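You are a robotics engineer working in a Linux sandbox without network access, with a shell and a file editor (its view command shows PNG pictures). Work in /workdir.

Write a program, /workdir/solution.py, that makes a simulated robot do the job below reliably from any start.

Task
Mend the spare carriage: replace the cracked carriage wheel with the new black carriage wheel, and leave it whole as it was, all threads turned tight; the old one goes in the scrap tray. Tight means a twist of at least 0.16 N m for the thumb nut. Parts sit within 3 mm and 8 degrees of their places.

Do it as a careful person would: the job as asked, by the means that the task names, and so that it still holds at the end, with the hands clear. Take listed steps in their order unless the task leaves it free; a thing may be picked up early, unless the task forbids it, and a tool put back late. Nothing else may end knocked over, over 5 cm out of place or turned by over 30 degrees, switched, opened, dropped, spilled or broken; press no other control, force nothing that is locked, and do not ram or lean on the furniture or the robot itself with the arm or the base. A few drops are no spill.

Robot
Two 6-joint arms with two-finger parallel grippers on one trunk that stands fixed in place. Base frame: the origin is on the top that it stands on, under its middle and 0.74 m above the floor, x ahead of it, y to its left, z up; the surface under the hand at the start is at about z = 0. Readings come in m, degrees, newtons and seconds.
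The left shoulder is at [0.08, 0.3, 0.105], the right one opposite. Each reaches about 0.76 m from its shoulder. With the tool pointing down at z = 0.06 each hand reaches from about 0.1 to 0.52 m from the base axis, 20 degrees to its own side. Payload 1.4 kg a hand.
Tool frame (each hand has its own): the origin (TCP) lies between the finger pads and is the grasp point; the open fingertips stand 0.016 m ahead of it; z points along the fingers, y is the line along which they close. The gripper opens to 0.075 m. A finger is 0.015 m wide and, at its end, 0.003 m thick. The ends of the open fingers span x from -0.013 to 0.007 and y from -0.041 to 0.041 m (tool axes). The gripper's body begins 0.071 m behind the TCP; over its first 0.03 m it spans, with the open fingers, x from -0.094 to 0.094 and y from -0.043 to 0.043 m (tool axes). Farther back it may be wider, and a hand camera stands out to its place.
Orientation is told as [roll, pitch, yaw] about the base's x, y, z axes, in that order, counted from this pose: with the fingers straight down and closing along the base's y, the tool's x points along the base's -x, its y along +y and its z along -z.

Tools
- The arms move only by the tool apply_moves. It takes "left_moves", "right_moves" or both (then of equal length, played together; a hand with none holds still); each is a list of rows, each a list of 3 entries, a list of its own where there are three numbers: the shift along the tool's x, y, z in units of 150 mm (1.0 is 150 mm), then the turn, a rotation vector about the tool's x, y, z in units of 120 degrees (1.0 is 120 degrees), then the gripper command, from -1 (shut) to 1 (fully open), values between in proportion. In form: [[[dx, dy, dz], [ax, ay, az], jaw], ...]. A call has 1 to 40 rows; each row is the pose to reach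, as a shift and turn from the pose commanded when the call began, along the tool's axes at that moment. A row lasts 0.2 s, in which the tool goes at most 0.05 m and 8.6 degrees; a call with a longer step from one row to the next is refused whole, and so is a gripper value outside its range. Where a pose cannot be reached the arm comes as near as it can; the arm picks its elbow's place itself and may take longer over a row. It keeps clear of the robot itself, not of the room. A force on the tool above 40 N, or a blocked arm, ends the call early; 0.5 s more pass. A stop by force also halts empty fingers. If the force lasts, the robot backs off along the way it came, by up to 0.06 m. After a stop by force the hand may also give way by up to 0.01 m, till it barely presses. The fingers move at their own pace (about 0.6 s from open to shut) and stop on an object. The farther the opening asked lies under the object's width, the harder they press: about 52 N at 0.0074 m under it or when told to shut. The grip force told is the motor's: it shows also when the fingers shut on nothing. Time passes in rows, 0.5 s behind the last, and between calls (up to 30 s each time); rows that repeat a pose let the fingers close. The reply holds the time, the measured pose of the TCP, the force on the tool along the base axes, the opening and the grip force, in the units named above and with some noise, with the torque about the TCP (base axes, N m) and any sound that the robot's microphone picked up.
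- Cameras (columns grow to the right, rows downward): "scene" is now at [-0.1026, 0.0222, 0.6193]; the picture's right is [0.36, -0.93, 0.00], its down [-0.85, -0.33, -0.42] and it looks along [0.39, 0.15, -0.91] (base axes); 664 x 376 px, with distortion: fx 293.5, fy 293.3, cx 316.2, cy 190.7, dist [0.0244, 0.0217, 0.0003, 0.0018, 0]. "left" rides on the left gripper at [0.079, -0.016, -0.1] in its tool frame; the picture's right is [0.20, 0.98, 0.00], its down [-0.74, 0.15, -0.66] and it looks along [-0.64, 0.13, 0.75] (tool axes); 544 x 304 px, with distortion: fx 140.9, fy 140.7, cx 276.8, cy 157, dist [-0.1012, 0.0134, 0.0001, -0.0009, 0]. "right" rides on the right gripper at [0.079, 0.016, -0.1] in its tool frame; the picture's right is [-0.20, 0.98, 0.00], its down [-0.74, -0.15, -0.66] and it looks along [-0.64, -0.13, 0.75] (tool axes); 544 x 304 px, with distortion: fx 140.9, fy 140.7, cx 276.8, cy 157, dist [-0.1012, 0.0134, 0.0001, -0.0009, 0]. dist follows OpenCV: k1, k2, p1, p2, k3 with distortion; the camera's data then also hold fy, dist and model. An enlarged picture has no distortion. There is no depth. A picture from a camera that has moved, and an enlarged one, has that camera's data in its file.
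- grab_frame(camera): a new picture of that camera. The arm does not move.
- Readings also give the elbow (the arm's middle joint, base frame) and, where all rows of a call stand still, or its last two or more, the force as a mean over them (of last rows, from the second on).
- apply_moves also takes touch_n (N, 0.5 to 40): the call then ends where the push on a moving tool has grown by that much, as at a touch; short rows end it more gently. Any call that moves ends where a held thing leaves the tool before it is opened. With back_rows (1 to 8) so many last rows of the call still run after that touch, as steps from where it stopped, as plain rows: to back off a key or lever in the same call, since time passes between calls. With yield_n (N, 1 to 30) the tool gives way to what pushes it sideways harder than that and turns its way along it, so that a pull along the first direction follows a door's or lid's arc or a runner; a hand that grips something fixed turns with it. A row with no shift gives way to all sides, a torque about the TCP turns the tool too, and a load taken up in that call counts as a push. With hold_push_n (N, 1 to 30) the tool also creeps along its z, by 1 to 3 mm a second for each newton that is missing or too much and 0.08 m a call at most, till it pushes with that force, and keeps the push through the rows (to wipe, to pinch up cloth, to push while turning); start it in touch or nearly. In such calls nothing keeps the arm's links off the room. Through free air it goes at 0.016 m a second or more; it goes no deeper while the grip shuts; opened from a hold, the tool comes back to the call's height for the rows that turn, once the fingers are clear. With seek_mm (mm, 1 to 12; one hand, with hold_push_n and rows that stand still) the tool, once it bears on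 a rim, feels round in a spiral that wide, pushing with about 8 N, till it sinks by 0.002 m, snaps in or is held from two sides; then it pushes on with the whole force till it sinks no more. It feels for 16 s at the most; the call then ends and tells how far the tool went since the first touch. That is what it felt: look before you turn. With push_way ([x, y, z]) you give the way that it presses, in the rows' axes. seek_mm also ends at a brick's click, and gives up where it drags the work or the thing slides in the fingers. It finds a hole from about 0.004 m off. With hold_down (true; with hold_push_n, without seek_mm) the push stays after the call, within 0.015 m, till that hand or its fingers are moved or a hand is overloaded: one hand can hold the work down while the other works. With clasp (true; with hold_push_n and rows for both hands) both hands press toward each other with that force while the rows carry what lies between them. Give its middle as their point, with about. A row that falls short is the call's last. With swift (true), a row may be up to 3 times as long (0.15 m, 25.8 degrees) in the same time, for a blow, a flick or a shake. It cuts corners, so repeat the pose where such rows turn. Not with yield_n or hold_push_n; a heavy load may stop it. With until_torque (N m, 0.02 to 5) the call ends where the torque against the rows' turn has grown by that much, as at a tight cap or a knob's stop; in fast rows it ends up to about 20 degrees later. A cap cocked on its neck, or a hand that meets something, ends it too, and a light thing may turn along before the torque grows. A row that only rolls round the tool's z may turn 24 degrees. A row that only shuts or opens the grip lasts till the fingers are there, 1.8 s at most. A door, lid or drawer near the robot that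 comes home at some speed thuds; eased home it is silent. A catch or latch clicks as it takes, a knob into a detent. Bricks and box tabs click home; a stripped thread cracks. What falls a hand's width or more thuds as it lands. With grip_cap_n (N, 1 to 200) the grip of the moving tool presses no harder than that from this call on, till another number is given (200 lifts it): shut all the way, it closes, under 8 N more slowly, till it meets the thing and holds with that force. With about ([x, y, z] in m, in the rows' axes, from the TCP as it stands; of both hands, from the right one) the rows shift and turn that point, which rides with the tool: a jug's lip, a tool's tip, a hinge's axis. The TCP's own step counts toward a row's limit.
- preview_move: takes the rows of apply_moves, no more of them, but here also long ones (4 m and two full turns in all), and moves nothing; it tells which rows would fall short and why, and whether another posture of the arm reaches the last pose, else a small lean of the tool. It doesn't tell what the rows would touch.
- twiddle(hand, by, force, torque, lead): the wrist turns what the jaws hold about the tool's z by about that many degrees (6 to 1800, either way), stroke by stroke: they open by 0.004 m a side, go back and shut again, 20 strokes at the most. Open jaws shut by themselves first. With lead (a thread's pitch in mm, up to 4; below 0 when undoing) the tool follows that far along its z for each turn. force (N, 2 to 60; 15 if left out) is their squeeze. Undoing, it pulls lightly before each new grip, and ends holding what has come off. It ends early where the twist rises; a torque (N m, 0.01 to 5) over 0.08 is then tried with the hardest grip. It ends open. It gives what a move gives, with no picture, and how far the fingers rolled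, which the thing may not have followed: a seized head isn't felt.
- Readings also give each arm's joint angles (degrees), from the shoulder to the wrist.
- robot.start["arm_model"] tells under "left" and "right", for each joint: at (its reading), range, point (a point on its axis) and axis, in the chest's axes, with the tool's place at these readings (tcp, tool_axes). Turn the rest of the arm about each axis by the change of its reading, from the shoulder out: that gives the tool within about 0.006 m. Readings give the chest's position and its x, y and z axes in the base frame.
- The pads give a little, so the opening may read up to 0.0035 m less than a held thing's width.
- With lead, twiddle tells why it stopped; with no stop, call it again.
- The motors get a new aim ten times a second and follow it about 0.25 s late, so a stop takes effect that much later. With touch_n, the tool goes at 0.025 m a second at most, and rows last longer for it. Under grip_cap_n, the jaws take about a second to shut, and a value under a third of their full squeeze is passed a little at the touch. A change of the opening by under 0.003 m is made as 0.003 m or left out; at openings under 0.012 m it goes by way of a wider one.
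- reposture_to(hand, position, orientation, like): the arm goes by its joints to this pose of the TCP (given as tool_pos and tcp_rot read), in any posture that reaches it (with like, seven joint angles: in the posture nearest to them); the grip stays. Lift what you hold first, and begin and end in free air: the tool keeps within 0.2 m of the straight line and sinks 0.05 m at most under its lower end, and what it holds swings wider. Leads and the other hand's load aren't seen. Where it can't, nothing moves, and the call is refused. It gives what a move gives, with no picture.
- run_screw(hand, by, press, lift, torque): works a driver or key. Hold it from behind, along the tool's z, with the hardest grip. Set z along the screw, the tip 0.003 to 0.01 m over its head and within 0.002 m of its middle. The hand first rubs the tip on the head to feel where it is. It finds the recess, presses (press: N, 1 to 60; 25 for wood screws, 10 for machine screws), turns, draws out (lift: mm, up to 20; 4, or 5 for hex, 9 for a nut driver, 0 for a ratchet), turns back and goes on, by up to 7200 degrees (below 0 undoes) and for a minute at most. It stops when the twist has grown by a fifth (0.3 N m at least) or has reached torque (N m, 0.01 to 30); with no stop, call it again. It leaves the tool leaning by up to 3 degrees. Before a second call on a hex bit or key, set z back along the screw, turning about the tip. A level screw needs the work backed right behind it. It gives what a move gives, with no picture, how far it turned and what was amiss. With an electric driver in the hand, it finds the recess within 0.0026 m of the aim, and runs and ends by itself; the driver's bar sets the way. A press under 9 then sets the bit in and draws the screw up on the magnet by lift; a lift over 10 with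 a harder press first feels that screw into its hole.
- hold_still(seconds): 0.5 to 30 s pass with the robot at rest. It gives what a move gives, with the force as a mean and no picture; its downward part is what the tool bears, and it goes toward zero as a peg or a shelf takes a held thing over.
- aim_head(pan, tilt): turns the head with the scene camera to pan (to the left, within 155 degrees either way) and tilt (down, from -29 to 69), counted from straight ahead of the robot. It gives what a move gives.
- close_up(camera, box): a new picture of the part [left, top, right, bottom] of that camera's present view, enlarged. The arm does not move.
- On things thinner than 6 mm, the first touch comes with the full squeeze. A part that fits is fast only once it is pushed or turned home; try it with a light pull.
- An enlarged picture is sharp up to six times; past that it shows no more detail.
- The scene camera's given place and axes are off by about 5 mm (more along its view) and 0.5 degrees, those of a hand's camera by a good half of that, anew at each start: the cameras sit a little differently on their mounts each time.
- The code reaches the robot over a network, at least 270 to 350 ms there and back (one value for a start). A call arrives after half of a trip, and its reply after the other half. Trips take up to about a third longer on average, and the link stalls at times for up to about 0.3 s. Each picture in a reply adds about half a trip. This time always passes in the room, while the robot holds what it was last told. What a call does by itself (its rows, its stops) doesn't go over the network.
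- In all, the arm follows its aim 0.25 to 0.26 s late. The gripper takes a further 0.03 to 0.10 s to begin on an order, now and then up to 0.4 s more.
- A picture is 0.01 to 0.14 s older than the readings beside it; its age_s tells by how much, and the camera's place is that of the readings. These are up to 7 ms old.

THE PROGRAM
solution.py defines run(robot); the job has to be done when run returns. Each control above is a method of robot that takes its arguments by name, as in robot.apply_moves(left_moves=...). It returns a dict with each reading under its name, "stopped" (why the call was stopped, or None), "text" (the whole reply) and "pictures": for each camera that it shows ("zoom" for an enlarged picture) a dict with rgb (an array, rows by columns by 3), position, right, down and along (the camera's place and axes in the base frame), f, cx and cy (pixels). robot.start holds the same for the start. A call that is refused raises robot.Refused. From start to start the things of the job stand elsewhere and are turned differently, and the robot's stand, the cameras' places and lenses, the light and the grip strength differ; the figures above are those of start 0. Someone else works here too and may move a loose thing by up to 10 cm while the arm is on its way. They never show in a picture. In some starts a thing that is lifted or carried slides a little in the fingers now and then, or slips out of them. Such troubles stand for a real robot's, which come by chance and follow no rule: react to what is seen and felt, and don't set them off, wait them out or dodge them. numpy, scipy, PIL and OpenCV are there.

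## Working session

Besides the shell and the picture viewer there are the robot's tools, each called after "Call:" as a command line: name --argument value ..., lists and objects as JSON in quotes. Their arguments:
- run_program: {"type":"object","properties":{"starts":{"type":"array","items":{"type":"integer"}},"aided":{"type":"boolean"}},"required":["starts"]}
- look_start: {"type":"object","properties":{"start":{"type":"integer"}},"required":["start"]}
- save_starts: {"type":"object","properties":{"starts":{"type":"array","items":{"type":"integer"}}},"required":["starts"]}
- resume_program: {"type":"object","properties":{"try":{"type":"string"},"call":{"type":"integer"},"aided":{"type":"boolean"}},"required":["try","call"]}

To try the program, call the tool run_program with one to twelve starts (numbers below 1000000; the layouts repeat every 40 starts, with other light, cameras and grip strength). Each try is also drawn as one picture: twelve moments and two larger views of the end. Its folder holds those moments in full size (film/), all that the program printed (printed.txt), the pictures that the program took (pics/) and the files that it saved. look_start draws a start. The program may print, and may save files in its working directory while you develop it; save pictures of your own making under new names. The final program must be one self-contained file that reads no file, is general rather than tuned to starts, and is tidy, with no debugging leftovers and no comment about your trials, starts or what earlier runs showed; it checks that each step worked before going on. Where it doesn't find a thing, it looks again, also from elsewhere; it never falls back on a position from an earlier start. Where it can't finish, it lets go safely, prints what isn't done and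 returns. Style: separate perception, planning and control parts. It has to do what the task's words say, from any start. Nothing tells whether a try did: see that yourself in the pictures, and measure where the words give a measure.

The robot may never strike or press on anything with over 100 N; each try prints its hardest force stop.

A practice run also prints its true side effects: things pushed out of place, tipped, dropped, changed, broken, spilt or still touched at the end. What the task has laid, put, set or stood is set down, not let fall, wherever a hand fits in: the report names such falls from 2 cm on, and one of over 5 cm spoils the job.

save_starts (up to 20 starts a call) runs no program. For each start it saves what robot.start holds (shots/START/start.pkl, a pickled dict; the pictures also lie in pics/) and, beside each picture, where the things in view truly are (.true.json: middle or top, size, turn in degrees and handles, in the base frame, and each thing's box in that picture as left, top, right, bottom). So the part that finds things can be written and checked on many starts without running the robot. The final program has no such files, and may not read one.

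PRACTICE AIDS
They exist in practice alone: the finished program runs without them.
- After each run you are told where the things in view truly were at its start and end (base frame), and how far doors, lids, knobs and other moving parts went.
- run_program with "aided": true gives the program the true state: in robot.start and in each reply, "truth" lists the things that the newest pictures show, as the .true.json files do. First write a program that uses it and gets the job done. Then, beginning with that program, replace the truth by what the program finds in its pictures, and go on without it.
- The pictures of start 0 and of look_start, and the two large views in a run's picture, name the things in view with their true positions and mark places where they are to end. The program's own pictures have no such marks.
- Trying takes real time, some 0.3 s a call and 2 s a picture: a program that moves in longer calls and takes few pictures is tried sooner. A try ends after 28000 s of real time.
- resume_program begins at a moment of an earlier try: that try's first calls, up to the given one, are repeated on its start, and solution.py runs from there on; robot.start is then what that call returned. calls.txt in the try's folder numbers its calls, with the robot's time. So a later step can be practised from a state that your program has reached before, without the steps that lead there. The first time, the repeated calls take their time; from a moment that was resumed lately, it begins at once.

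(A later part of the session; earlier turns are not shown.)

```bash
cd /workdir && ls && cat src/a_geometry.py src/b_models.py
```

```text
dev
pics
runs
shots
solution.py
src
start0
"""Mend the spare carriage: swap its cracked wheel for the new one.

The arms are soft and their readings are millimetres and degrees off, so every
approach is measured with the hand camera against a model of the parts.

Sections: geometry, models of the things, perception, planning, control, the job.
Lengths are in metres, angles in degrees, poses are 4 x 4 matrices.
"""
import itertools

import cv2
import numpy as np
from scipy.spatial.transform import Rotation


# ======================================================================
# Geometry
# ======================================================================

MM = 0.001
UP = np.array([0.0, 0.0, 1.0])
FINGERS_DOWN = np.diag([-1.0, 1.0, -1.0])


def frame(rot=None, pos=None):
    out = np.eye(4)
    if rot is not None:
        out[:3, :3] = rot
    if pos is not None:
        out[:3, 3] = pos
    return out


def shift(x=0.0, y=0.0, z=0.0):
    return frame(pos=(x, y, z))


def spin(axis, degrees):
    """Pure rotation about the axis 'x', 'y' or 'z'."""
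    c, s = np.cos(np.radians(degrees)), np.sin(np.radians(degrees))
    i, j = {"x": (1, 2), "y": (2, 0), "z": (0, 1)}[axis]
    out = np.eye(4)
    out[i, i], out[i, j], out[j, i], out[j, j] = c, -s, s, c
    return out


def inverse(pose):
    return frame(pose[:3, :3].T, -pose[:3, :3].T @ pose[:3, 3])


def moved(pose, points):
    return np.asarray(points) @ pose[:3, :3].T + pose[:3, 3]


def from_twist(twist):
    """Pose from a shift and a rotation vector (radians)."""
    return frame(cv2.Rodrigues(np.asarray(twist[3:], float))[0], twist[:3])


def to_twist(pose):
    return np.r_[pose[:3, 3], Rotation.from_matrix(pose[:3, :3]).as_rotvec()]


def between(a, b, share):
    """The pose that share of the way from a to b."""
    return a @ from_twist(to_twist(inverse(a) @ b) * share)


def gap(a, b):
    """Distance and angle between two poses."""
    twist = to_twist(inverse(a) @ b)
    return np.linalg.norm(twist[:3]), np.degrees(np.linalg.norm(twist[3:]))


def wrapped(degrees, period=360.0):
    return (degrees + period / 2) % period - period / 2


def bearing(vector):
    return np.degrees(np.arctan2(vector[1], vector[0]))


def heading(pose):
    return bearing(pose[:3, 0])


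def tilt(pose):
    return np.degrees(np.arccos(np.clip(pose[2, 2], -1.0, 1.0)))


def upright(pos, yaw=0.0):
    return frame(pos=pos) @ spin("z", yaw)


def unit(vectors):
    vectors = np.asarray(vectors, float)
    return vectors / np.maximum(np.linalg.norm(vectors, axis=-1, keepdims=True), 1e-12)


# ======================================================================
# Models of the things
# ======================================================================
# A model is a list of pieces, from the lowest up. A piece hides what lies
# under it and shows edges. Each edge says how its inside differs from its
# outside: weights on log red, green and blue, and the step that counts fully.

CONTRASTS = {
    "steel": ((0.0, 0.0, 1.0), 0.45),
    "dark": ((-0.3, -0.4, -0.3), 0.45),
    "light": ((0.3, 0.4, 0.3), 0.35),
    "brass": ((0.6, 0.4, -1.0), 0.5),
    "blue": ((-1.0, 0.0, 1.0), 0.5),
    "red": ((1.0, -1.0, 0.0), 0.4),
    "not red": ((-1.0, 1.0, 0.0), 0.4),
    "grey": ((-1.0, 0.0, 1.0), 0.25),
    "any": ((0.0, 0.0, 0.0), 0.3),
}
CONTRAST_NAMES = list(CONTRASTS)
CONTRAST_WEIGHTS = np.array([np.array(w) / step for w, step in CONTRASTS.values()], np.float32)
ANY = CONTRAST_NAMES.index("any")

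# The carriage's frame: x runs from the single post to the pair, z = 0 is the table.
POSTS = np.array([[-40.0, 0.0], [36.0, 52.0], [36.0, -52.0]]) * MM
POST_TOP = 65 * MM
NEST_HALF = np.array([81.0, 94.0]) * MM
WHEEL_SEAT, SPACER_SEAT, TOP_PLATE_SEAT, NUT_SEAT = 20 * MM, 32 * MM, 44 * MM, 53 * MM
NUT_HEIGHT, WHEEL_HEIGHT, SPACER_HEIGHT = 14 * MM, 12 * MM, 12 * MM
TOP_PLATE_THICKNESS, BLOCK_TOP, BLOCK_MIDDLE = 8 * MM, 28 * MM, 32 * MM
TRAY_HALF, TRAY_RIM, TRAY_FLOOR = np.array([65.0, 55.0]) * MM, 30 * MM, 4 * MM
FINGERTIP = 16 * MM


def edge_rows(points, tangents, contrast):
    """Edge samples as rows: point, tangent (inside on its left), contrast."""
    return np.c_[points, unit(tangents), np.full(len(points), CONTRAST_NAMES.index(contrast))]


def circle_points(radius, z, angles, centre=(0.0, 0.0)):
    return np.c_[centre[0] + radius * np.cos(angles), centre[1] + radius * np.sin(angles),
                 np.full(len(angles), z)]


def circle(radius, z, contrast, centre=(0.0, 0.0), count=24, start=0.0, sweep=2 * np.pi):
    angles = start + (np.arange(count) + 0.5) / count * sweep
    tangents = np.c_[-np.sin(angles), np.cos(angles), np.zeros(count)]
    return edge_rows(circle_points(radius, z, angles, centre), tangents, contrast)


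def line(a, b, contrast, spacing=4 * MM):
    a, b = np.array(a, float), np.array(b, float)
    count = max(1, int(round(np.linalg.norm(b - a) / spacing)))
    shares = (np.arange(count)[:, None] + 0.5) / count
    return edge_rows(a + shares * (b - a), np.tile(b - a, (count, 1)), contrast)


def rectangle(x0, x1, y0, y1):
    return np.array([[x0, y0], [x1, y0], [x1, y1], [x0, y1]])


class Piece:
    """A convex piece with edges that look the same from everywhere."""

    def __init__(self, hull=(), edges=()):
        self.hull = np.array(hull, float).reshape(-1, 3)
        self.fixed = np.vstack([np.zeros((0, 7)), *edges])

    def edges(self, eye):
        return self.fixed


class Drum(Piece):
    """An upright cylinder; its outline depends on where it is seen from."""

    def __init__(self, radius, z0, z1, contrast=None, edges=(), count=40):
        angles = np.linspace(0, 2 * np.pi, 20, endpoint=False)
        super().__init__(np.vstack([circle_points(radius, z, angles) for z in (z0, z1)]), edges)
        self.radius, self.z0, self.z1, self.contrast, self.count = radius, z0, z1, contrast, count

    def edges(self, eye):
        if self.contrast is None:
            return self.fixed
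        toward = np.arctan2(eye[1], eye[0])
        half = np.arccos(min(1.0, self.radius / max(np.hypot(eye[0], eye[1]), 1e-9)))
        near = int(self.count * half / np.pi)
        rows = [self.fixed, circle(self.radius, self.z1, self.contrast, count=self.count - near,
                                   start=toward + half, sweep=2 * (np.pi - half))]
        if near:
            rows.append(circle(self.radius, self.z0, self.contrast, count=near,
                               start=toward - half, sweep=2 * half))
            low, high = (circle_points(self.radius, z, np.array([toward - half, toward + half]))
                         for z in (self.z0, self.z1))
            rows += [line(high[0], low[0], self.contrast, 3 * MM), line(low[1], high[1], self.contrast, 3 * MM)]
        return np.vstack(rows)


class Slab(Piece):
    """An upright prism; shows the top edge of a side that faces away, else the bottom edge."""

    def __init__(self, corners, z0, z1, contrast=None, sides=None, edges=(), spacing=4 * MM):
        super().__init__([[*c, z] for c in corners for z in (z0, z1)], edges)
        if sides is None:
            sides = [(a + (b - a) * 0.06, b - (b - a) * 0.06) for a, b in zip(corners, np.roll(corners, -1, 0))]
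        self.sides = [(np.array(a), np.array(b), *(line([*a, z], [*b, z], contrast, spacing) for z in (z0, z1)))
                      for a, b in (sides if contrast else [])]

    def edges(self, eye):
        rows = [self.fixed]
        for a, b, bottom, top in self.sides:
            faces_eye = (b - a)[1] * (eye[0] - a[0]) - (b - a)[0] * (eye[1] - a[1]) > 0
            rows.append(bottom if faces_eye else top)
        return np.vstack(rows)


def placed(model, pose):
    """A model is a list of (piece, pose); this gives it at another pose."""
    return [(piece, pose @ at) for piece, at in model]


def model_of(*pieces):
    return [(piece, np.eye(4)) for piece in pieces]


def masked(model):
    """The same shape, only to hide things."""
    return [(Piece(piece.hull), at) for piece, at in model]


def make_base():
    top = 8.4 * MM
    holes = [circle(2.45 * MM, top, "dark", (x * MM, y * MM), 10) for x in (-5.1, -25.1, -45.1) for y in (-50, 50)]
    return model_of(Slab(rectangle(-61.7, 61.7, -74.7, 74.7) * MM, top, top, "steel", edges=holes))


def make_wheel(tyre):
    rings = [circle(9.4 * MM, WHEEL_HEIGHT, "red", count=28), circle(6.2 * MM, WHEEL_HEIGHT, "not red", count=20)]
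    return model_of(Drum(18.2 * MM, 2.9 * MM, 9.1 * MM, tyre), Drum(13 * MM, 11 * MM, WHEEL_HEIGHT, edges=rings))


def make_top_plate():
    def sides(*rows):
        return [(np.array(row[:2]) * MM, np.array(row[2:]) * MM) for row in rows]

    def holes(posts):
        return [circle(4.6 * MM, TOP_PLATE_THICKNESS, "any", post, 12) for post in posts]

    stem = Slab(rectangle(-55, 21, -15, 15) * MM, 0.0, TOP_PLATE_THICKNESS, "blue", edges=holes(POSTS[:1]),
                sides=sides((-51, -15, 17, -15), (17, 15, -51, 15), (-55, 11, -55, -11)), spacing=3 * MM)
    bar = Slab(rectangle(21, 51, -67, 67) * MM, 0.0, TOP_PLATE_THICKNESS, "blue", edges=holes(POSTS[1:]),
               sides=sides((21, -21, 21, -63), (25, -67, 47, -67), (51, -63, 51, 63), (47, 67, 25, 67),
                           (21, 63, 21, 21)), spacing=3 * MM)
    block = Slab(rectangle(17, 47, -10, 10) * MM, TOP_PLATE_THICKNESS, BLOCK_TOP)
    return model_of(stem, bar, block)


def make_post(z0):
    return model_of(Drum(4 * MM, z0, POST_TOP))


def make_hand(opening):
    """The hand as its camera sees it, in the tool's frame."""
    tip = [(6.5, 0, 16), (-6, 0, 16), (6.5, 3, 16), (-6, 3, 16), (9, 0, -11), (-27, 0, -11), (6, 8.5, -11), (-27, 8.5, -11)]
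    root = [(9, 0, -11), (-27, 0, -11), (6, 8.5, -11), (-27, 8.5, -11),
            (12, 0, -60), (-70, 0, -60), (8, 33, -60), (-70, 33, -60)]
    pieces = [Piece((np.array(points) * MM + (0, opening / 2, 0)) * (1, side, 1))
              for side in (1, -1) for points in (tip, root)]
    body = Piece([(x, y, z) for x in (-0.095, 0.012) for y in (-0.05, 0.05) for z in (-0.062, -0.12)])
    return model_of(*pieces, body)


def make_fingertips(opening):
    """The outlines of the two fingertips, in the tool's frame."""
    def tip(side):
        def at(x, y, z):
            return x * MM, side * (opening / 2 + y * MM), z * MM
        runs = [(at(4.4, 7.6, -8), at(5.8, 2.9, 13)), (at(5.5, 2.2, 15.6), at(5.5, 0.2, 15.6)),
                (at(3.5, 0, 15.6), at(-4.5, 0, 15.6)), (at(-7, 0, 13.6), at(-15, 0, 6))]
        return Piece(edges=[line(*(run if side < 0 else run[::-1]), "any", 1 * MM) for run in runs])
    return model_of(tip(1), tip(-1))


BASE = make_base()
NEW_WHEEL = make_wheel("dark")
CRACKED_WHEEL = make_wheel("any")
TOP_PLATE = make_top_plate()
NUT = model_of(Drum(14.65 * MM, 3.8 * MM, NUT_HEIGHT, "brass", [circle(4.2 * MM, NUT_HEIGHT, "any", count=16)]))
SPACER = model_of(Drum(8 * MM, 0.0, SPACER_HEIGHT, "any", [circle(4.5 * MM, SPACER_HEIGHT, "any", count=20)]))
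```

```bash
cd /workdir && cat src/c_fit.py src/e_kin.py
```

```text
# ======================================================================
# Perception: fitting models to pictures
# ======================================================================

class Picture:
    """A picture with its camera. 'pose' is the camera's place as the robot reads it."""

    def __init__(self, shot):
        self.rgb = cv2.GaussianBlur(np.asarray(shot["rgb"], np.float32), (0, 0), 0.7)
        self.height, self.width = self.rgb.shape[:2]
        self.focal, self.centre = float(shot["f"]), np.array([shot["cx"], shot["cy"]], float)
        axes = np.array([shot["right"], shot["down"], shot["along"]], float).T
        self.pose = frame(Rotation.from_matrix(axes).as_matrix(), shot["position"])
        self.distortion = np.array(shot.get("dist", np.zeros(5)), float)
        self.floor = 0.06 * float(np.percentile(self.rgb, 80)) + 2.0

    def logs(self, rgb):
        return np.log(rgb + self.floor)

    def project(self, points):
        """Pixels of points given in the camera's frame."""
        flat = points[..., :2] / np.maximum(points[..., 2:], 0.01)
        if self.distortion.any():
            squared = np.minimum((flat ** 2).sum(-1, keepdims=True), 6.0)
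            flat = flat * (1 + self.distortion[0] * squared + self.distortion[1] * squared ** 2)
        return flat * self.focal + self.centre

    def rays(self, pixels):
        """Directions of pixels in the camera's frame."""
        matrix = np.array([[self.focal, 0, self.centre[0]], [0, self.focal, self.centre[1]], [0, 0, 1]])
        flat = cv2.undistortPoints(np.array(pixels, float).reshape(-1, 1, 2), matrix, self.distortion)[:, 0]
        return np.c_[flat, np.ones(len(flat))]

    def inside(self, pixels, margin=0):
        return ((pixels >= margin) & (pixels <= (self.width - 1 - margin, self.height - 1 - margin))).all(-1)

    def colours(self, pixels):
        pixels = np.asarray(pixels, np.float32)
        return cv2.remap(self.rgb, pixels[..., 0], pixels[..., 1], cv2.INTER_LINEAR, borderMode=cv2.BORDER_REPLICATE)

    def paint(self, canvas, model, values):
        """Fill the outlines of a model that is given in the camera's frame."""
        for (piece, at), value in zip(model, values):
            if len(piece.hull):
                points = moved(at, piece.hull)
                if points[:, 2].max() > 0.02:
                    pixels = np.clip(self.project(points), -8000, 8000).round().astype(np.int32)
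                    cv2.fillConvexPoly(canvas, cv2.convexHull(pixels), value)
        return canvas

    def outline(self, model):
        return self.paint(np.zeros((self.height, self.width), np.uint8), model, itertools.repeat(1))


def spread(metres, degrees):
    """How far off a guessed pose may be, along and about its own three axes."""
    return np.r_[np.broadcast_to(metres, 3), np.radians(np.broadcast_to(degrees, 3))]


class Fit:
    """Fits a model's edges to a picture. Poses lead from the model to the camera.

    'cover' is a model, in the camera's frame, of what stands in front.
    """

    def __init__(self, picture, model, guess, doubt, cover=()):
        self.picture, self.model, self.guess, self.doubt = picture, model, guess, doubt
        self.covered = picture.outline(cover)
        self.pose, self.share, self.count, self.covariance = guess, 0.0, 0, np.diag(doubt ** 2)

    def samples(self, pose, with_hidden=False):
        """The model's edge samples that show at this pose."""
        eye = inverse(pose)[:3, 3]
        rows, layers = [], []
        for layer, (piece, at) in enumerate(self.model, 1):
            edges = piece.edges(moved(inverse(at), eye))
            rows.append(np.c_[moved(at, edges[:, :3]), edges[:, 3:6] @ at[:3, :3].T, edges[:, 6]])
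            layers.append(np.full(len(edges), layer))
        rows, layers = np.vstack(rows), np.concatenate(layers)
        picture = self.picture
        canvas = picture.paint(np.zeros_like(self.covered), placed(self.model, pose), itertools.count(1))
        if not with_hidden:
            canvas[self.covered > 0] = 255
        canvas = cv2.dilate(canvas, np.ones((7, 7), np.uint8))
        points = moved(pose, rows[:, :3])
        pixels = picture.project(points)
        within = picture.inside(pixels, 3)
        u, v = np.clip(pixels, 0, (picture.width - 1, picture.height - 1)).astype(int).T
        return rows[(points[:, 2] > 0.03) & np.where(within, canvas[v, u] <= layers, with_hidden)]

    def in_picture(self, rows, pose):
        """Pixels and outward normals of edge samples."""
        pixels = self.picture.project(moved(pose, rows[:, :3]))
        along = unit(self.picture.project(moved(pose, rows[:, :3] + 1e-4 * rows[:, 3:6])) - pixels)
        return pixels, np.c_[-along[:, 1], along[:, 0]]

    @staticmethod
    def agreement(kinds, step):
        """How well a step in log colour suits each kind of edge (1: fully)."""
        signed = np.einsum("n...c,nc->n...", step, CONTRAST_WEIGHTS[kinds])
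        unsigned = np.abs(step).max(-1) / CONTRASTS["any"][1]
        return np.where((kinds == ANY).reshape((-1,) + (1,) * (signed.ndim - 1)), unsigned, signed)

    def search(self, reach, turns=(0.0,), scales=(1.0,), keep=3):
        """The best poses among those that show the model up to 'reach' pixels elsewhere."""
        picture = self.picture
        logs = cv2.GaussianBlur(picture.logs(picture.rgb), (0, 0), 1.6)
        steps = np.arange(-reach, reach + 1, 2 if reach < 50 else 3).astype(int)
        shifts = np.stack(np.meshgrid(steps, steps), -1).reshape(-1, 2)
        found = []
        for turn, scale in itertools.product(turns, scales):
            pose = frame(self.guess[:3, :3], self.guess[:3, 3] * scale) @ spin("z", turn)
            rows = self.samples(pose, with_hidden=True)
            rows = rows[::max(1, len(rows) // 130)]
            if len(rows) < 8:
                continue
            pixels, normals = self.in_picture(rows, pose)
            sides, shown = [], True
            for offset in (-3.0 * normals, 3.0 * normals):
                spots = (pixels + offset).round().astype(int)[:, None] + shifts
                u, v = np.clip(spots[..., 0], 0, picture.width - 1), np.clip(spots[..., 1], 0, picture.height - 1)
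                shown = shown & (u == spots[..., 0]) & (v == spots[..., 1]) & (self.covered[v, u] == 0)
                sides.append(logs[v, u])
            merit = np.clip(self.agreement(rows[:, 6].astype(int), sides[0] - sides[1]), -0.5, 1.0)
            score = np.where(shown, merit, 0.15).mean(0)
            for _ in range(keep):
                best = int(np.argmax(score))
                middle = pixels.mean(0)
                before, after = unit(picture.rays([middle, middle + shifts[best]]))
                found.append((score[best], from_twist(np.r_[0, 0, 0, np.cross(before, after)]) @ pose))
                score[np.abs(shifts - shifts[best]).max(1) < 9] = -9.0
        return [pose for _, pose in sorted(found, key=lambda item: -item[0])[:keep]]

    def nearest_edges(self, rows, pixels, normals, reach):
        """For each sample, how far along its normal the most likely edge lies, and its merit."""
        offsets = np.arange(-reach - 3.0, reach + 3.01, 0.5)
        profile = self.picture.colours(pixels[:, None] + offsets[None, :, None] * normals[:, None])
        logs = self.picture.logs(profile)
        slope = np.linalg.norm(profile[:, 2:] - profile[:, :-2], axis=-1)[:, 3:-3]
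        merit = self.agreement(rows[:, 6].astype(int), logs[:, :-8] - logs[:, 8:])[:, 1:-1]
        before, here, after = slope[:, :-2], slope[:, 1:-1], slope[:, 2:]
        offsets = offsets[5:-5]
        merit = np.where((here >= before) & (here > after), np.clip(merit, 0, 1.5), 0.0)
        best = np.argmax(merit * np.exp(-0.5 * (offsets / reach) ** 2), 1)
        pick = np.arange(len(rows)), best
        bend = np.minimum(before[pick] - 2 * here[pick] + after[pick], -1e-6)
        fine = np.clip(0.25 * (before[pick] - after[pick]) / bend, -0.25, 0.25)
        return offsets[best] + fine, np.minimum(merit[pick], 1.0)

    def refine(self, pose, reaches=(9, 6, 4, 3, 2)):
        """Draw the model onto the picture's edges; gives (share of edges met, their number, pose, covariance)."""
        prior = np.diag(self.doubt ** -2.0)
        for reach in reaches:
            rows = self.samples(pose)
            if len(rows) < 10:
                return 0.0, 0, pose, np.diag(self.doubt ** 2)
            pixels, normals = self.in_picture(rows, pose)
            offsets, merit = self.nearest_edges(rows, pixels, normals, reach)
            targets = pixels + offsets[:, None] * normals
            for _ in range(4):
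                points = moved(pose, rows[:, :3])
                miss = ((targets - self.picture.project(points)) * normals).sum(1)
                across = -(normals * points[:, :2]).sum(1) / points[:, 2]
                pull = (np.c_[normals, across] * (self.picture.focal / points[:, 2:])) @ pose[:3, :3]
                slopes = np.c_[pull, np.cross(rows[:, :3], pull)]
                weights = np.where(merit > 0.25, merit, 0.0) / (1 + (miss / (0.35 * reach)) ** 2) ** 2 / 1.5
                normal_matrix = slopes.T @ (weights[:, None] * slopes) + prior
                off_guess = to_twist(inverse(self.guess) @ pose)
                pose = pose @ from_twist(np.linalg.solve(normal_matrix, slopes.T @ (weights * miss) - prior @ off_guess))
        met = (merit > 0.3) & (np.abs(miss) < 1.3)
        return float(met.mean()), int(met.sum()), pose, np.linalg.inv(normal_matrix)

    def solve(self, reach=0, turns=(0.0,), scales=(1.0,)):
        starts = [self.guess] + (self.search(reach, turns, scales) if reach else [])
        self.share, self.count, self.pose, self.covariance = max(
            (self.refine(start) for start in starts), key=lambda result: result[0] * result[1])
        return self


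# ======================================================================
# Planning: the arm's chain
# ======================================================================

class Chain:
    """Kinematics of one arm over its six moving joints, in the base frame."""

    def __init__(self, start, side):
        model = start["arm_model"][side]
        chest = frame(np.array(start["chest axes"], float).T, start["chest position"])
        self.moving = [i for i, (low, high) in enumerate(model["range"]) if high > low]
        self.rest = np.array(model["at"], float)[self.moving]
        self.low, self.high = np.array(model["range"], float)[self.moving].T
        self.points = moved(chest, model["point"])[self.moving]
        self.axes = unit(np.array(model["axis"])[self.moving] @ chest[:3, :3].T)
        axes = Rotation.from_matrix(np.array(model["tool_axes"]).T).as_matrix()
        self.tool = chest @ frame(axes, model["tcp"])
        self.foot = self.points[0, :2]

    def links(self, joints):
        """How each link has moved from the model's posture."""
        poses, pose = [], np.eye(4)
        for point, axis, angle in zip(self.points, self.axes, np.radians(joints - self.rest)):
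            rot = cv2.Rodrigues(axis * angle)[0]
            pose = pose @ frame(rot, point - rot @ point)
            poses.append(pose)
        return poses

    def pose(self, joints):
        return self.links(joints)[-1] @ self.tool

    def pose_and_slopes(self, joints):
        """The tool's pose, and its shift (m) and turn (radians) for a degree of each joint."""
        links = np.array(self.links(joints))
        pose = links[-1] @ self.tool
        axes = np.einsum("nij,nj->ni", links[:, :3, :3], self.axes)
        points = np.einsum("nij,nj->ni", links[:, :3, :3], self.points) + links[:, :3, 3]
        return pose, np.radians(np.c_[np.cross(axes, pose[:3, 3] - points), axes].T)

    def joints_for(self, target, seed=None, lever=0.1):
        """The joints nearest to a pose, and how far that falls short (turns weighed by 'lever')."""
        if seed is None:
            seed = self.rest.copy()
            way = target[:2, 3] - target[:2, 2] * 0.2 - self.foot
            seed[0] += wrapped(bearing(way) - bearing(self.tool[:2, 3] - self.foot)) * np.sign(self.axes[0, 2])
        joints, scale = np.array(seed, float), np.r_[1, 1, 1, lever, lever, lever]
        for _ in range(30):
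            pose, slopes = self.pose_and_slopes(joints)
            miss = pose_error(target, pose) * scale
            if np.linalg.norm(miss) < 1e-5:
                break
            slopes = slopes * scale[:, None]
            step = np.linalg.solve(slopes.T @ slopes + 1e-9 * np.eye(6), slopes.T @ miss)
            stuck = ((joints <= self.low) & (step < 0)) | ((joints >= self.high) & (step > 0))
            if stuck.any():
                slopes[:, stuck] = 0.0
                step = np.linalg.solve(slopes.T @ slopes + 1e-9 * np.eye(6), slopes.T @ miss)
            if np.abs(step).max() < 1e-3:
                break
            joints = np.clip(joints + step / max(1.0, np.abs(step).max() / 25.0), self.low, self.high)
        return joints, float(np.linalg.norm(miss))


def pose_error(target, pose):
    """Shift and rotation vector, along the base's axes, from a pose to a target."""
    return np.r_[target[:3, 3] - pose[:3, 3], cv2.Rodrigues(target[:3, :3] @ pose[:3, :3].T)[0].ravel()]
```

```bash
cd /workdir && cat src/g_arm.py dev/x2.py dev/dbg.py dev/lib.py dev/build.sh
```

```text
# ======================================================================
# Control: one arm
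# ======================================================================

class Trouble(Exception):
    """A step did not work."""


class Drift:
    """Learns how far the tool truly lies from where it is read.

    A Gaussian process: offsets of the joints, the tool and the base, a part that
    varies smoothly with the posture, and a part that fades as the joints move on.
    """

    JOINT_OFFSETS = np.array([1.0, 1.5, 1.5, 2.0, 2.0, 4.0])
    BY_POSTURE = np.diag(spread(1.2 * MM, 0.2) ** 2)
    FADING = np.diag(spread(0.6 * MM, 0.1) ** 2)
    POSTURE_SPAN = np.array([30.0, 25.0, 35.0, 35.0, 30.0, 80.0])
    MEMORY = 90

    def __init__(self, chain):
        self.chain, self.records, self.weights, self.travel = chain, [], None, 0.0

    def causes(self, joints):
        pose, slopes = self.chain.pose_and_slopes(joints)
        tool = np.kron(np.eye(2), pose[:3, :3]) * spread(2 * MM, 0.7)
        return np.c_[slopes * self.JOINT_OFFSETS, tool, np.eye(6)[:, :3] * 4 * MM]

    def kinship(self, joints, travel, causes):
        """Covariance of one error with all recorded ones (6 x 6n)."""
        near = np.exp(-0.5 * (((self.joints - joints) / self.POSTURE_SPAN) ** 2).sum(1))
        recent = np.exp(-np.abs(self.travels - travel) / 25.0)
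        return causes @ self.all_causes.T + np.kron(near, self.BY_POSTURE) + np.kron(recent, self.FADING)

    def add(self, joints, error, covariance):
        self.records = self.records[1 - self.MEMORY:] + [(joints, self.travel, self.causes(joints), error, covariance)]
        joints, travels, causes, errors, covariances = zip(*self.records)
        self.joints, self.travels, self.all_causes = np.array(joints), np.array(travels), np.vstack(causes)
        matrix = np.vstack([self.kinship(*record[:3]) for record in self.records])
        for i, covariance in enumerate(covariances):
            matrix[6 * i:6 * i + 6, 6 * i:6 * i + 6] += covariance + np.diag(spread(0.1 * MM, 0.05) ** 2)
        self.weights = np.linalg.solve(matrix, np.concatenate(errors))

    def error(self, joints):
        if not self.records:
            return np.zeros(6)
        return self.kinship(joints, self.travel, self.causes(joints)) @ self.weights


def corrected(pose, error):
    return frame(cv2.Rodrigues(error[3:])[0] @ pose[:3, :3], pose[:3, 3] + error[:3])


class Arm:
    """Moves one arm in true poses, making up for its joints' friction and its readings' drift."""

    FULL_OPENING = 0.075
    ROW_SHIFT, ROW_TURN, CALL_ROWS = 0.046, 8.3, 40

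    def __init__(self, robot, side):
        self.robot, self.side, self.chain = robot, side, Chain(robot.start, side)
        self.drift = Drift(self.chain)
        self.jaw, self.joints = 1.0, self.chain.rest
        self.take_reading(robot.start)
        self.aim, self.play, self.in_step = self.read, np.zeros(6), False
        self.wide = Picture(robot.start["pictures"][side])
        self.read_mount = inverse(self.read) @ self.wide.pose
        self.mount, self.calibrated = self.read_mount, False

    # ---- state

    def take_reading(self, reply):
        def value(name):
            return reply[self.side + "_" + name]
        self.reply, self.stopped = reply, reply.get("stopped")
        self.read = frame(Rotation.from_euler("xyz", value("tcp_rot"), degrees=True).as_matrix() @ FINGERS_DOWN,
                          value("tool_pos"))
        joints = self.chain.joints_for(self.read, np.array(value("joint angles"), float)[self.chain.moving])[0]
        self.drift.travel += np.abs(joints - self.joints).sum()
        self.joints, self.opening, self.squeeze = joints, value("opening"), value("gripper_force")
        self.force, self.torque = np.array(value("ft_force"), float), np.array(value("torque"), float)

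    @property
    def tool(self):
        """The true pose of the tool, as far as it is known."""
        return corrected(self.read, self.drift.error(self.joints))

    @property
    def camera(self):
        return self.tool @ self.mount

    def joints_for(self, tool, seed=None):
        """The joint readings that bring the tool truly to a pose, and how far they fall short."""
        joints = self.chain.joints_for(tool)[0] if seed is None else seed
        for _ in range(3):
            before = joints
            joints, short = self.chain.joints_for(corrected(tool, -self.drift.error(joints)), joints)
            if np.abs(joints - before).max() < 3.0:
                break
        return joints, short

    def tool_at(self, joints):
        return corrected(self.chain.pose(joints), self.drift.error(joints))

    def lag(self, joints):
        """How far each joint trails its command; it grows with the weight that the joint bears."""
        reach = np.linalg.norm(self.chain.pose(joints)[:2, 3] - self.chain.foot)
        return np.array([0.45, np.interp(reach, (0.19, 0.43), (0.55, 1.15)), 1.05, 0.8, 0.7, 0.7])

    # ---- moves

    def send(self, commands, jaws=None, **options):
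        """Command a list of joint postures, one a row. False if the robot stopped early."""
        jaws = [self.jaw] * len(commands) if jaws is None else jaws
        rows, last = [], self.aim
        for joints, jaw in zip(commands, jaws):
            pose = self.chain.pose(joints)
            distance, angle = gap(last, pose)
            parts = int(max(distance / self.ROW_SHIFT, angle / self.ROW_TURN)) + 1
            rows += [(between(last, pose, k / parts), jaw) for k in range(1, parts + 1)]
            last = pose
        for first in range(0, len(rows), self.CALL_ROWS):
            batch = rows[first:first + self.CALL_ROWS]
            twists = [to_twist(inverse(self.aim) @ pose) for pose, _ in batch]
            moves = [[(twist[:3] / 0.15).tolist(), (np.degrees(twist[3:]) / 120).tolist(), float(jaw)]
                     for twist, (_, jaw) in zip(twists, batch)]
            self.take_reading(self.robot.apply_moves(**{self.side + "_moves": moves}, **options))
            self.aim, self.jaw = batch[-1]
            if self.stopped:
                self.aim, self.play, self.in_step = self.read, np.zeros(6), False
                return False
        return True

    def get_in_step(self):
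        """In free air, give the arm an absolute command, so that later relative ones are exact."""
        angles = Rotation.from_matrix(self.read[:3, :3] @ FINGERS_DOWN).as_euler("xyz", degrees=True)
        aim = self.read
        try:
            self.take_reading(self.robot.reposture_to(hand=self.side, position=aim[:3, 3].tolist(), orientation=angles.tolist()))
        except self.robot.Refused:
            return
        self.aim, self.play, self.in_step = aim, np.zeros(6), True

    def follow(self, postures, jaws=None, **options):
        """Lead the joints through postures, each command ahead of its joint by the joint's lag."""
        commands, last, lag = [], self.joints, self.lag(postures[-1])
        for joints in postures:
            self.play = np.clip(self.play + 8.0 * (joints - last), -lag, lag)
            commands.append(joints + self.play)
            last = joints
        return self.send(commands, jaws, **options)

    def postures(self, tools):
        """Joint postures for a run of nearby true poses."""
        out, joints = [], self.joints
        for tool in tools:
            joints = self.joints_for(tool, joints)[0]
            out.append(joints)
        return out

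    def glide(self, tool, pace=8 * MM, start=None, **options):
        """Go in a straight line; 'pace' is the way of one row."""
        start = self.tool if start is None else start
        distance, angle = gap(start, tool)
        rows = int(max(distance / pace, angle / 6.0)) + 1
        return self.follow(self.postures([between(start, tool, k / rows) for k in range(1, rows + 1)] + [tool]), **options)

    def settle(self, tool, rows=18, strength=2.8, start=None):
        """Shake off the joints' friction with a fading tremor round a pose (or on the way to it)."""
        end = self.joints_for(tool, self.joints)[0]
        first = end if start is None else self.joints_for(start, self.joints)[0]
        tremor = self.lag(end) * (1, 1, -1, -1, 1, 1)
        sizes = np.linspace(strength, 0.7, rows) * (-1) ** np.arange(rows)
        sizes[0] /= 2
        shares = np.minimum(1.0, np.arange(1, rows + 1) / (0.6 * rows))
        self.play = np.zeros(6)
        return self.send([first + share * (end - first) + size * tremor for share, size in zip(shares, sizes)] + [end])

    def jaw_for(self, opening):
        return float(np.clip(2 * opening / self.FULL_OPENING - 1, -1, 1))

    def set_jaw(self, jaw, rows=3, **options):
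        """Open or shut the fingers with the arm at rest."""
        self.jaw = jaw
        moves = [[[0.0, 0.0, 0.0], [0.0, 0.0, 0.0], float(jaw)]] * rows
        self.take_reading(self.robot.apply_moves(**{self.side + "_moves": moves}, **options))

    # ---- the hand camera

    def close_up(self, points, margin=10, least=90, most=380):
        """An enlarged picture round points given in the camera's frame."""
        points = points[points[:, 2] > 0.25 * np.linalg.norm(points, axis=1)]
        if not len(points):
            raise Trouble("the thing to look at is out of the hand camera's view")
        return close_up(self.robot, self.side, self.wide, points, margin, least, most)

    def cover(self, held=()):
        """What hides the view: the hand, and a model (in the tool's frame) of what it holds."""
        return placed(make_hand(max(self.opening, 0.0)) + list(held), inverse(self.mount))

    def calibrate(self):
        """Find how the camera sits on the hand from the fingertips' outlines."""
        guess = inverse(self.read_mount)
        tips = np.array([(0.0, side * self.opening / 2, z) for side in (1, -1) for z in (-10 * MM, FINGERTIP)])
        fit = Fit(self.close_up(moved(guess, tips), margin=14), make_fingertips(self.opening), guess, spread(4 * MM, 0.3))
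        self.calibrated = fit.solve(30, scales=(0.96, 1.0, 1.04)).share > 0.85
        if self.calibrated:
            self.mount = inverse(fit.pose)
        return self.calibrated

    def learn_pose(self, fit, thing):
        """Take in a fit of a thing whose pose is known: it tells where the tool truly is."""
        tool = thing @ inverse(fit.pose) @ inverse(self.mount)
        lever = moved(inverse(thing), tool[:3, 3])
        spreading = np.kron(np.eye(2), thing[:3, :3]) @ np.block(
            [[np.eye(3), np.cross(np.eye(3), lever).T], [np.zeros((3, 3)), np.eye(3)]])
        self.drift.add(self.joints, pose_error(tool, self.read), 2.0 * spreading @ fit.covariance @ spreading.T)


def close_up(robot, camera, wide, points, margin, least, most):
    """An enlarged picture of the part of a camera's view that holds points (in its frame)."""
    size = np.array([wide.width, wide.height], float)
    pixels = np.clip(wide.project(points), 0, size)
    low, high = pixels.min(0) - margin, pixels.max(0) + margin
    half = np.clip(((high - low) / size).max() * size[0], least, most) * size / size[0] / 2
    middle = np.clip((low + high) / 2, half, size - half)
    box = [int(round(v)) for v in (*(middle - half), *(middle + half))]
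    return Picture(robot.close_up(camera=camera, box=box)["pictures"]["zoom"])

def grip_pose(point,yaw,lean,depth):
    return upright(point,yaw)@spin('y',-lean)@frame(FINGERS_DOWN)@shift(z=-depth)
def run(robot):
    C=true_carriage(robot.start['truth']); side='left' if C[1,3]>0 else 'right'
    a=Arm(robot,side); a.get_in_step(); log('sync',a.reply['text'][-300:],a.in_step)
    log('cal',a.calibrate(),to_twist(inverse(a.read_mount)@a.mount)*1e3)
    def model(nut=True):
        m=list(BASE)
        for i,p in enumerate(POSTS):
            m+=placed(masked(CRACKED_WHEEL) if i==0 else NEW_WHEEL,shift(*p,WHEEL_SEAT))+placed(masked(SPACER),shift(*p,SPACER_SEAT))
        m+=placed(TOP_PLATE,shift(z=TOP_PLATE_SEAT))
        for i,p in enumerate(POSTS): m+=placed(NUT if nut or i else masked(NUT),shift(*p,NUT_SEAT))
        return m
    pts=np.array([[x,y,0.008] for x in (-.062,.062) for y in (-.075,.075)]+[[*p,.067] for p in POSTS])
    def look(reach=20,nut=True):
        g=inverse(a.camera)@C; before=a.tool
        pic=a.close_up(moved(g,pts))
        f=Fit(pic,model(nut),g,spread(.02,6),a.cover()).solve(reach,(-4,0,4) if reach>30 else (0,))
        if f.share>.6: a.learn_pose(f,C)
        log('  look',f.share,f.count,'surprise',pose_error(a.tool,before)*[1e3,1e3,1e3,57,57,57])
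    def nutpose(z):
        g=inverse(a.camera)@C@shift(*POSTS[0],z)
        pic=a.close_up(moved(g,NUT[0][0].hull))
        f=Fit(pic,NUT,g,spread(.004,(3,3,.01)),a.cover()).solve(24)
        N=inverse(C)@a.camera@f.pose
        log('  nut',f.share,f.count,(N[:3,3]-[*POSTS[0],0])*1e3,'tilt',tilt(N))
        return N[2,3]
    def state(tag,target):
        log(tag,'t',a.reply['time_s'],'err',pose_error(a.tool,target)*[1e3,1e3,1e3,57,57,57],'F',a.force,'T',a.torque,'o',a.opening*1e3,a.squeeze,a.stopped,a.reply['text'][a.reply['text'].find('head pan')+28:])
    P=moved(C,[*POSTS[0],0.0614]); az=bearing(P[:2]-a.chain.foot); lean=10; depth=0.0096
    G=lambda yaw,dz=0: grip_pose(P+[0,0,dz],az+yaw,lean,depth)
    a.glide(shift(z=.02)@a.tool,.02); a.glide(G(0,.05),.03); look(70); a.glide(G(0,.04)); look()
    a.jaw=a.jaw_for(.046); a.glide(G(-45,.025)); look(); state('hover',G(-45,.025))
    a.glide(G(-45,0),.005); state('down',G(-45)); look(); a.settle(G(-45)); state('settled',G(-45)); look(); z=nutpose(NUT_SEAT)
    z0=z
    for k in range(30):
        dz=z-z0
        a.set_jaw(-1,1); state(f'--- {k} shut',G(-45,dz))
        a.follow(a.postures([G(y,dz) for y in np.linspace(-45,45,15)[1:]]+[G(45,dz)])); state('turned',G(45,dz))
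        if k<3: look(0,False)
        a.set_jaw(a.jaw_for(.046),1)
        a.follow(a.postures([G(y,dz) for y in np.linspace(45,-45,14)[1:]]+[G(-45,dz)])); state('back',G(-45,dz))
        look(0,False); z=nutpose(z)
        if k%2==0: a.settle(G(-45,z-z0),12)

import pickle, time
np.set_printoptions(precision=2,suppress=True,linewidth=220)
_LOG=open('log.txt','w')
def log(*a):
    print(*[round(float(x),3) if isinstance(x,(float,np.floating)) else x for x in a],file=_LOG,flush=True)
def true_carriage(T):
    nuts=np.array([x['centre'] for x in T if x['name']=='thumb nut']); yaw=[x['yaw'] for x in T if x['name']=='top plate'][0]+90
    c=nuts.mean(0)[:2]-spin('z',yaw)[:2,:2]@POSTS.mean(0)
    return upright([*c,0],yaw)
import glob,pickle,json,sys,time
_src=''.join(open(f).read() for f in sorted(glob.glob('/workdir/src/*.py')))
exec(compile(_src,'all','exec'))
from mont import mont
np.set_printoptions(precision=2,suppress=True,linewidth=200)
def read_pose(r,side):
    return frame(Rotation.from_euler('xyz',r[side+'_tcp_rot'],degrees=True).as_matrix()@FINGERS_DOWN,r[side+'_tool_pos'])
def true_carriage(T):
    nuts=np.array([x['centre'] for x in T if x['name']=='thumb nut']); yaw=[x['yaw'] for x in T if x['name']=='top plate'][0]+90
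    c=nuts.mean(0)[:2]-spin('z',yaw)[:2,:2]@POSTS.mean(0)
    return upright([*c,0],yaw)
def draw(fit,pose=None,scale=1,gain=1):
    pose=fit.pose if pose is None else pose
    im=np.clip(fit.picture.rgb[:,:,::-1]*gain,0,255).astype(np.uint8).copy()
    im=cv2.resize(im,None,fx=scale,fy=scale,interpolation=cv2.INTER_CUBIC)
    cs,_=cv2.findContours(cv2.resize(fit.covered,None,fx=scale,fy=scale),cv2.RETR_LIST,cv2.CHAIN_APPROX_SIMPLE); cv2.drawContours(im,cs,-1,(255,0,255),1)
    rows=fit.samples(pose)
    if len(rows):
        px,n=fit.in_picture(rows,pose); off,m=fit.nearest_edges(rows,px,n,2)
        for p,o,k in zip(px,off,m):
            q=((p+0.5)*scale-0.5)*16
            cv2.circle(im,(int(q[0]),int(q[1])),16,(0,255,0) if k>.3 and abs(o)<1.3 else (0,0,255),-1,cv2.LINE_AA,4)
    cv2.putText(im,f'{fit.share:.2f} {fit.count}',(3,im.shape[0]-5),0,0.45,(0,255,255),1)
    return im
#!/bin/bash
# usage: build.sh [extra files]
cd /workdir; cat src/*.py "$@" > solution.py; python3 -m py_compile solution.py && rm -rf __pycache__
```

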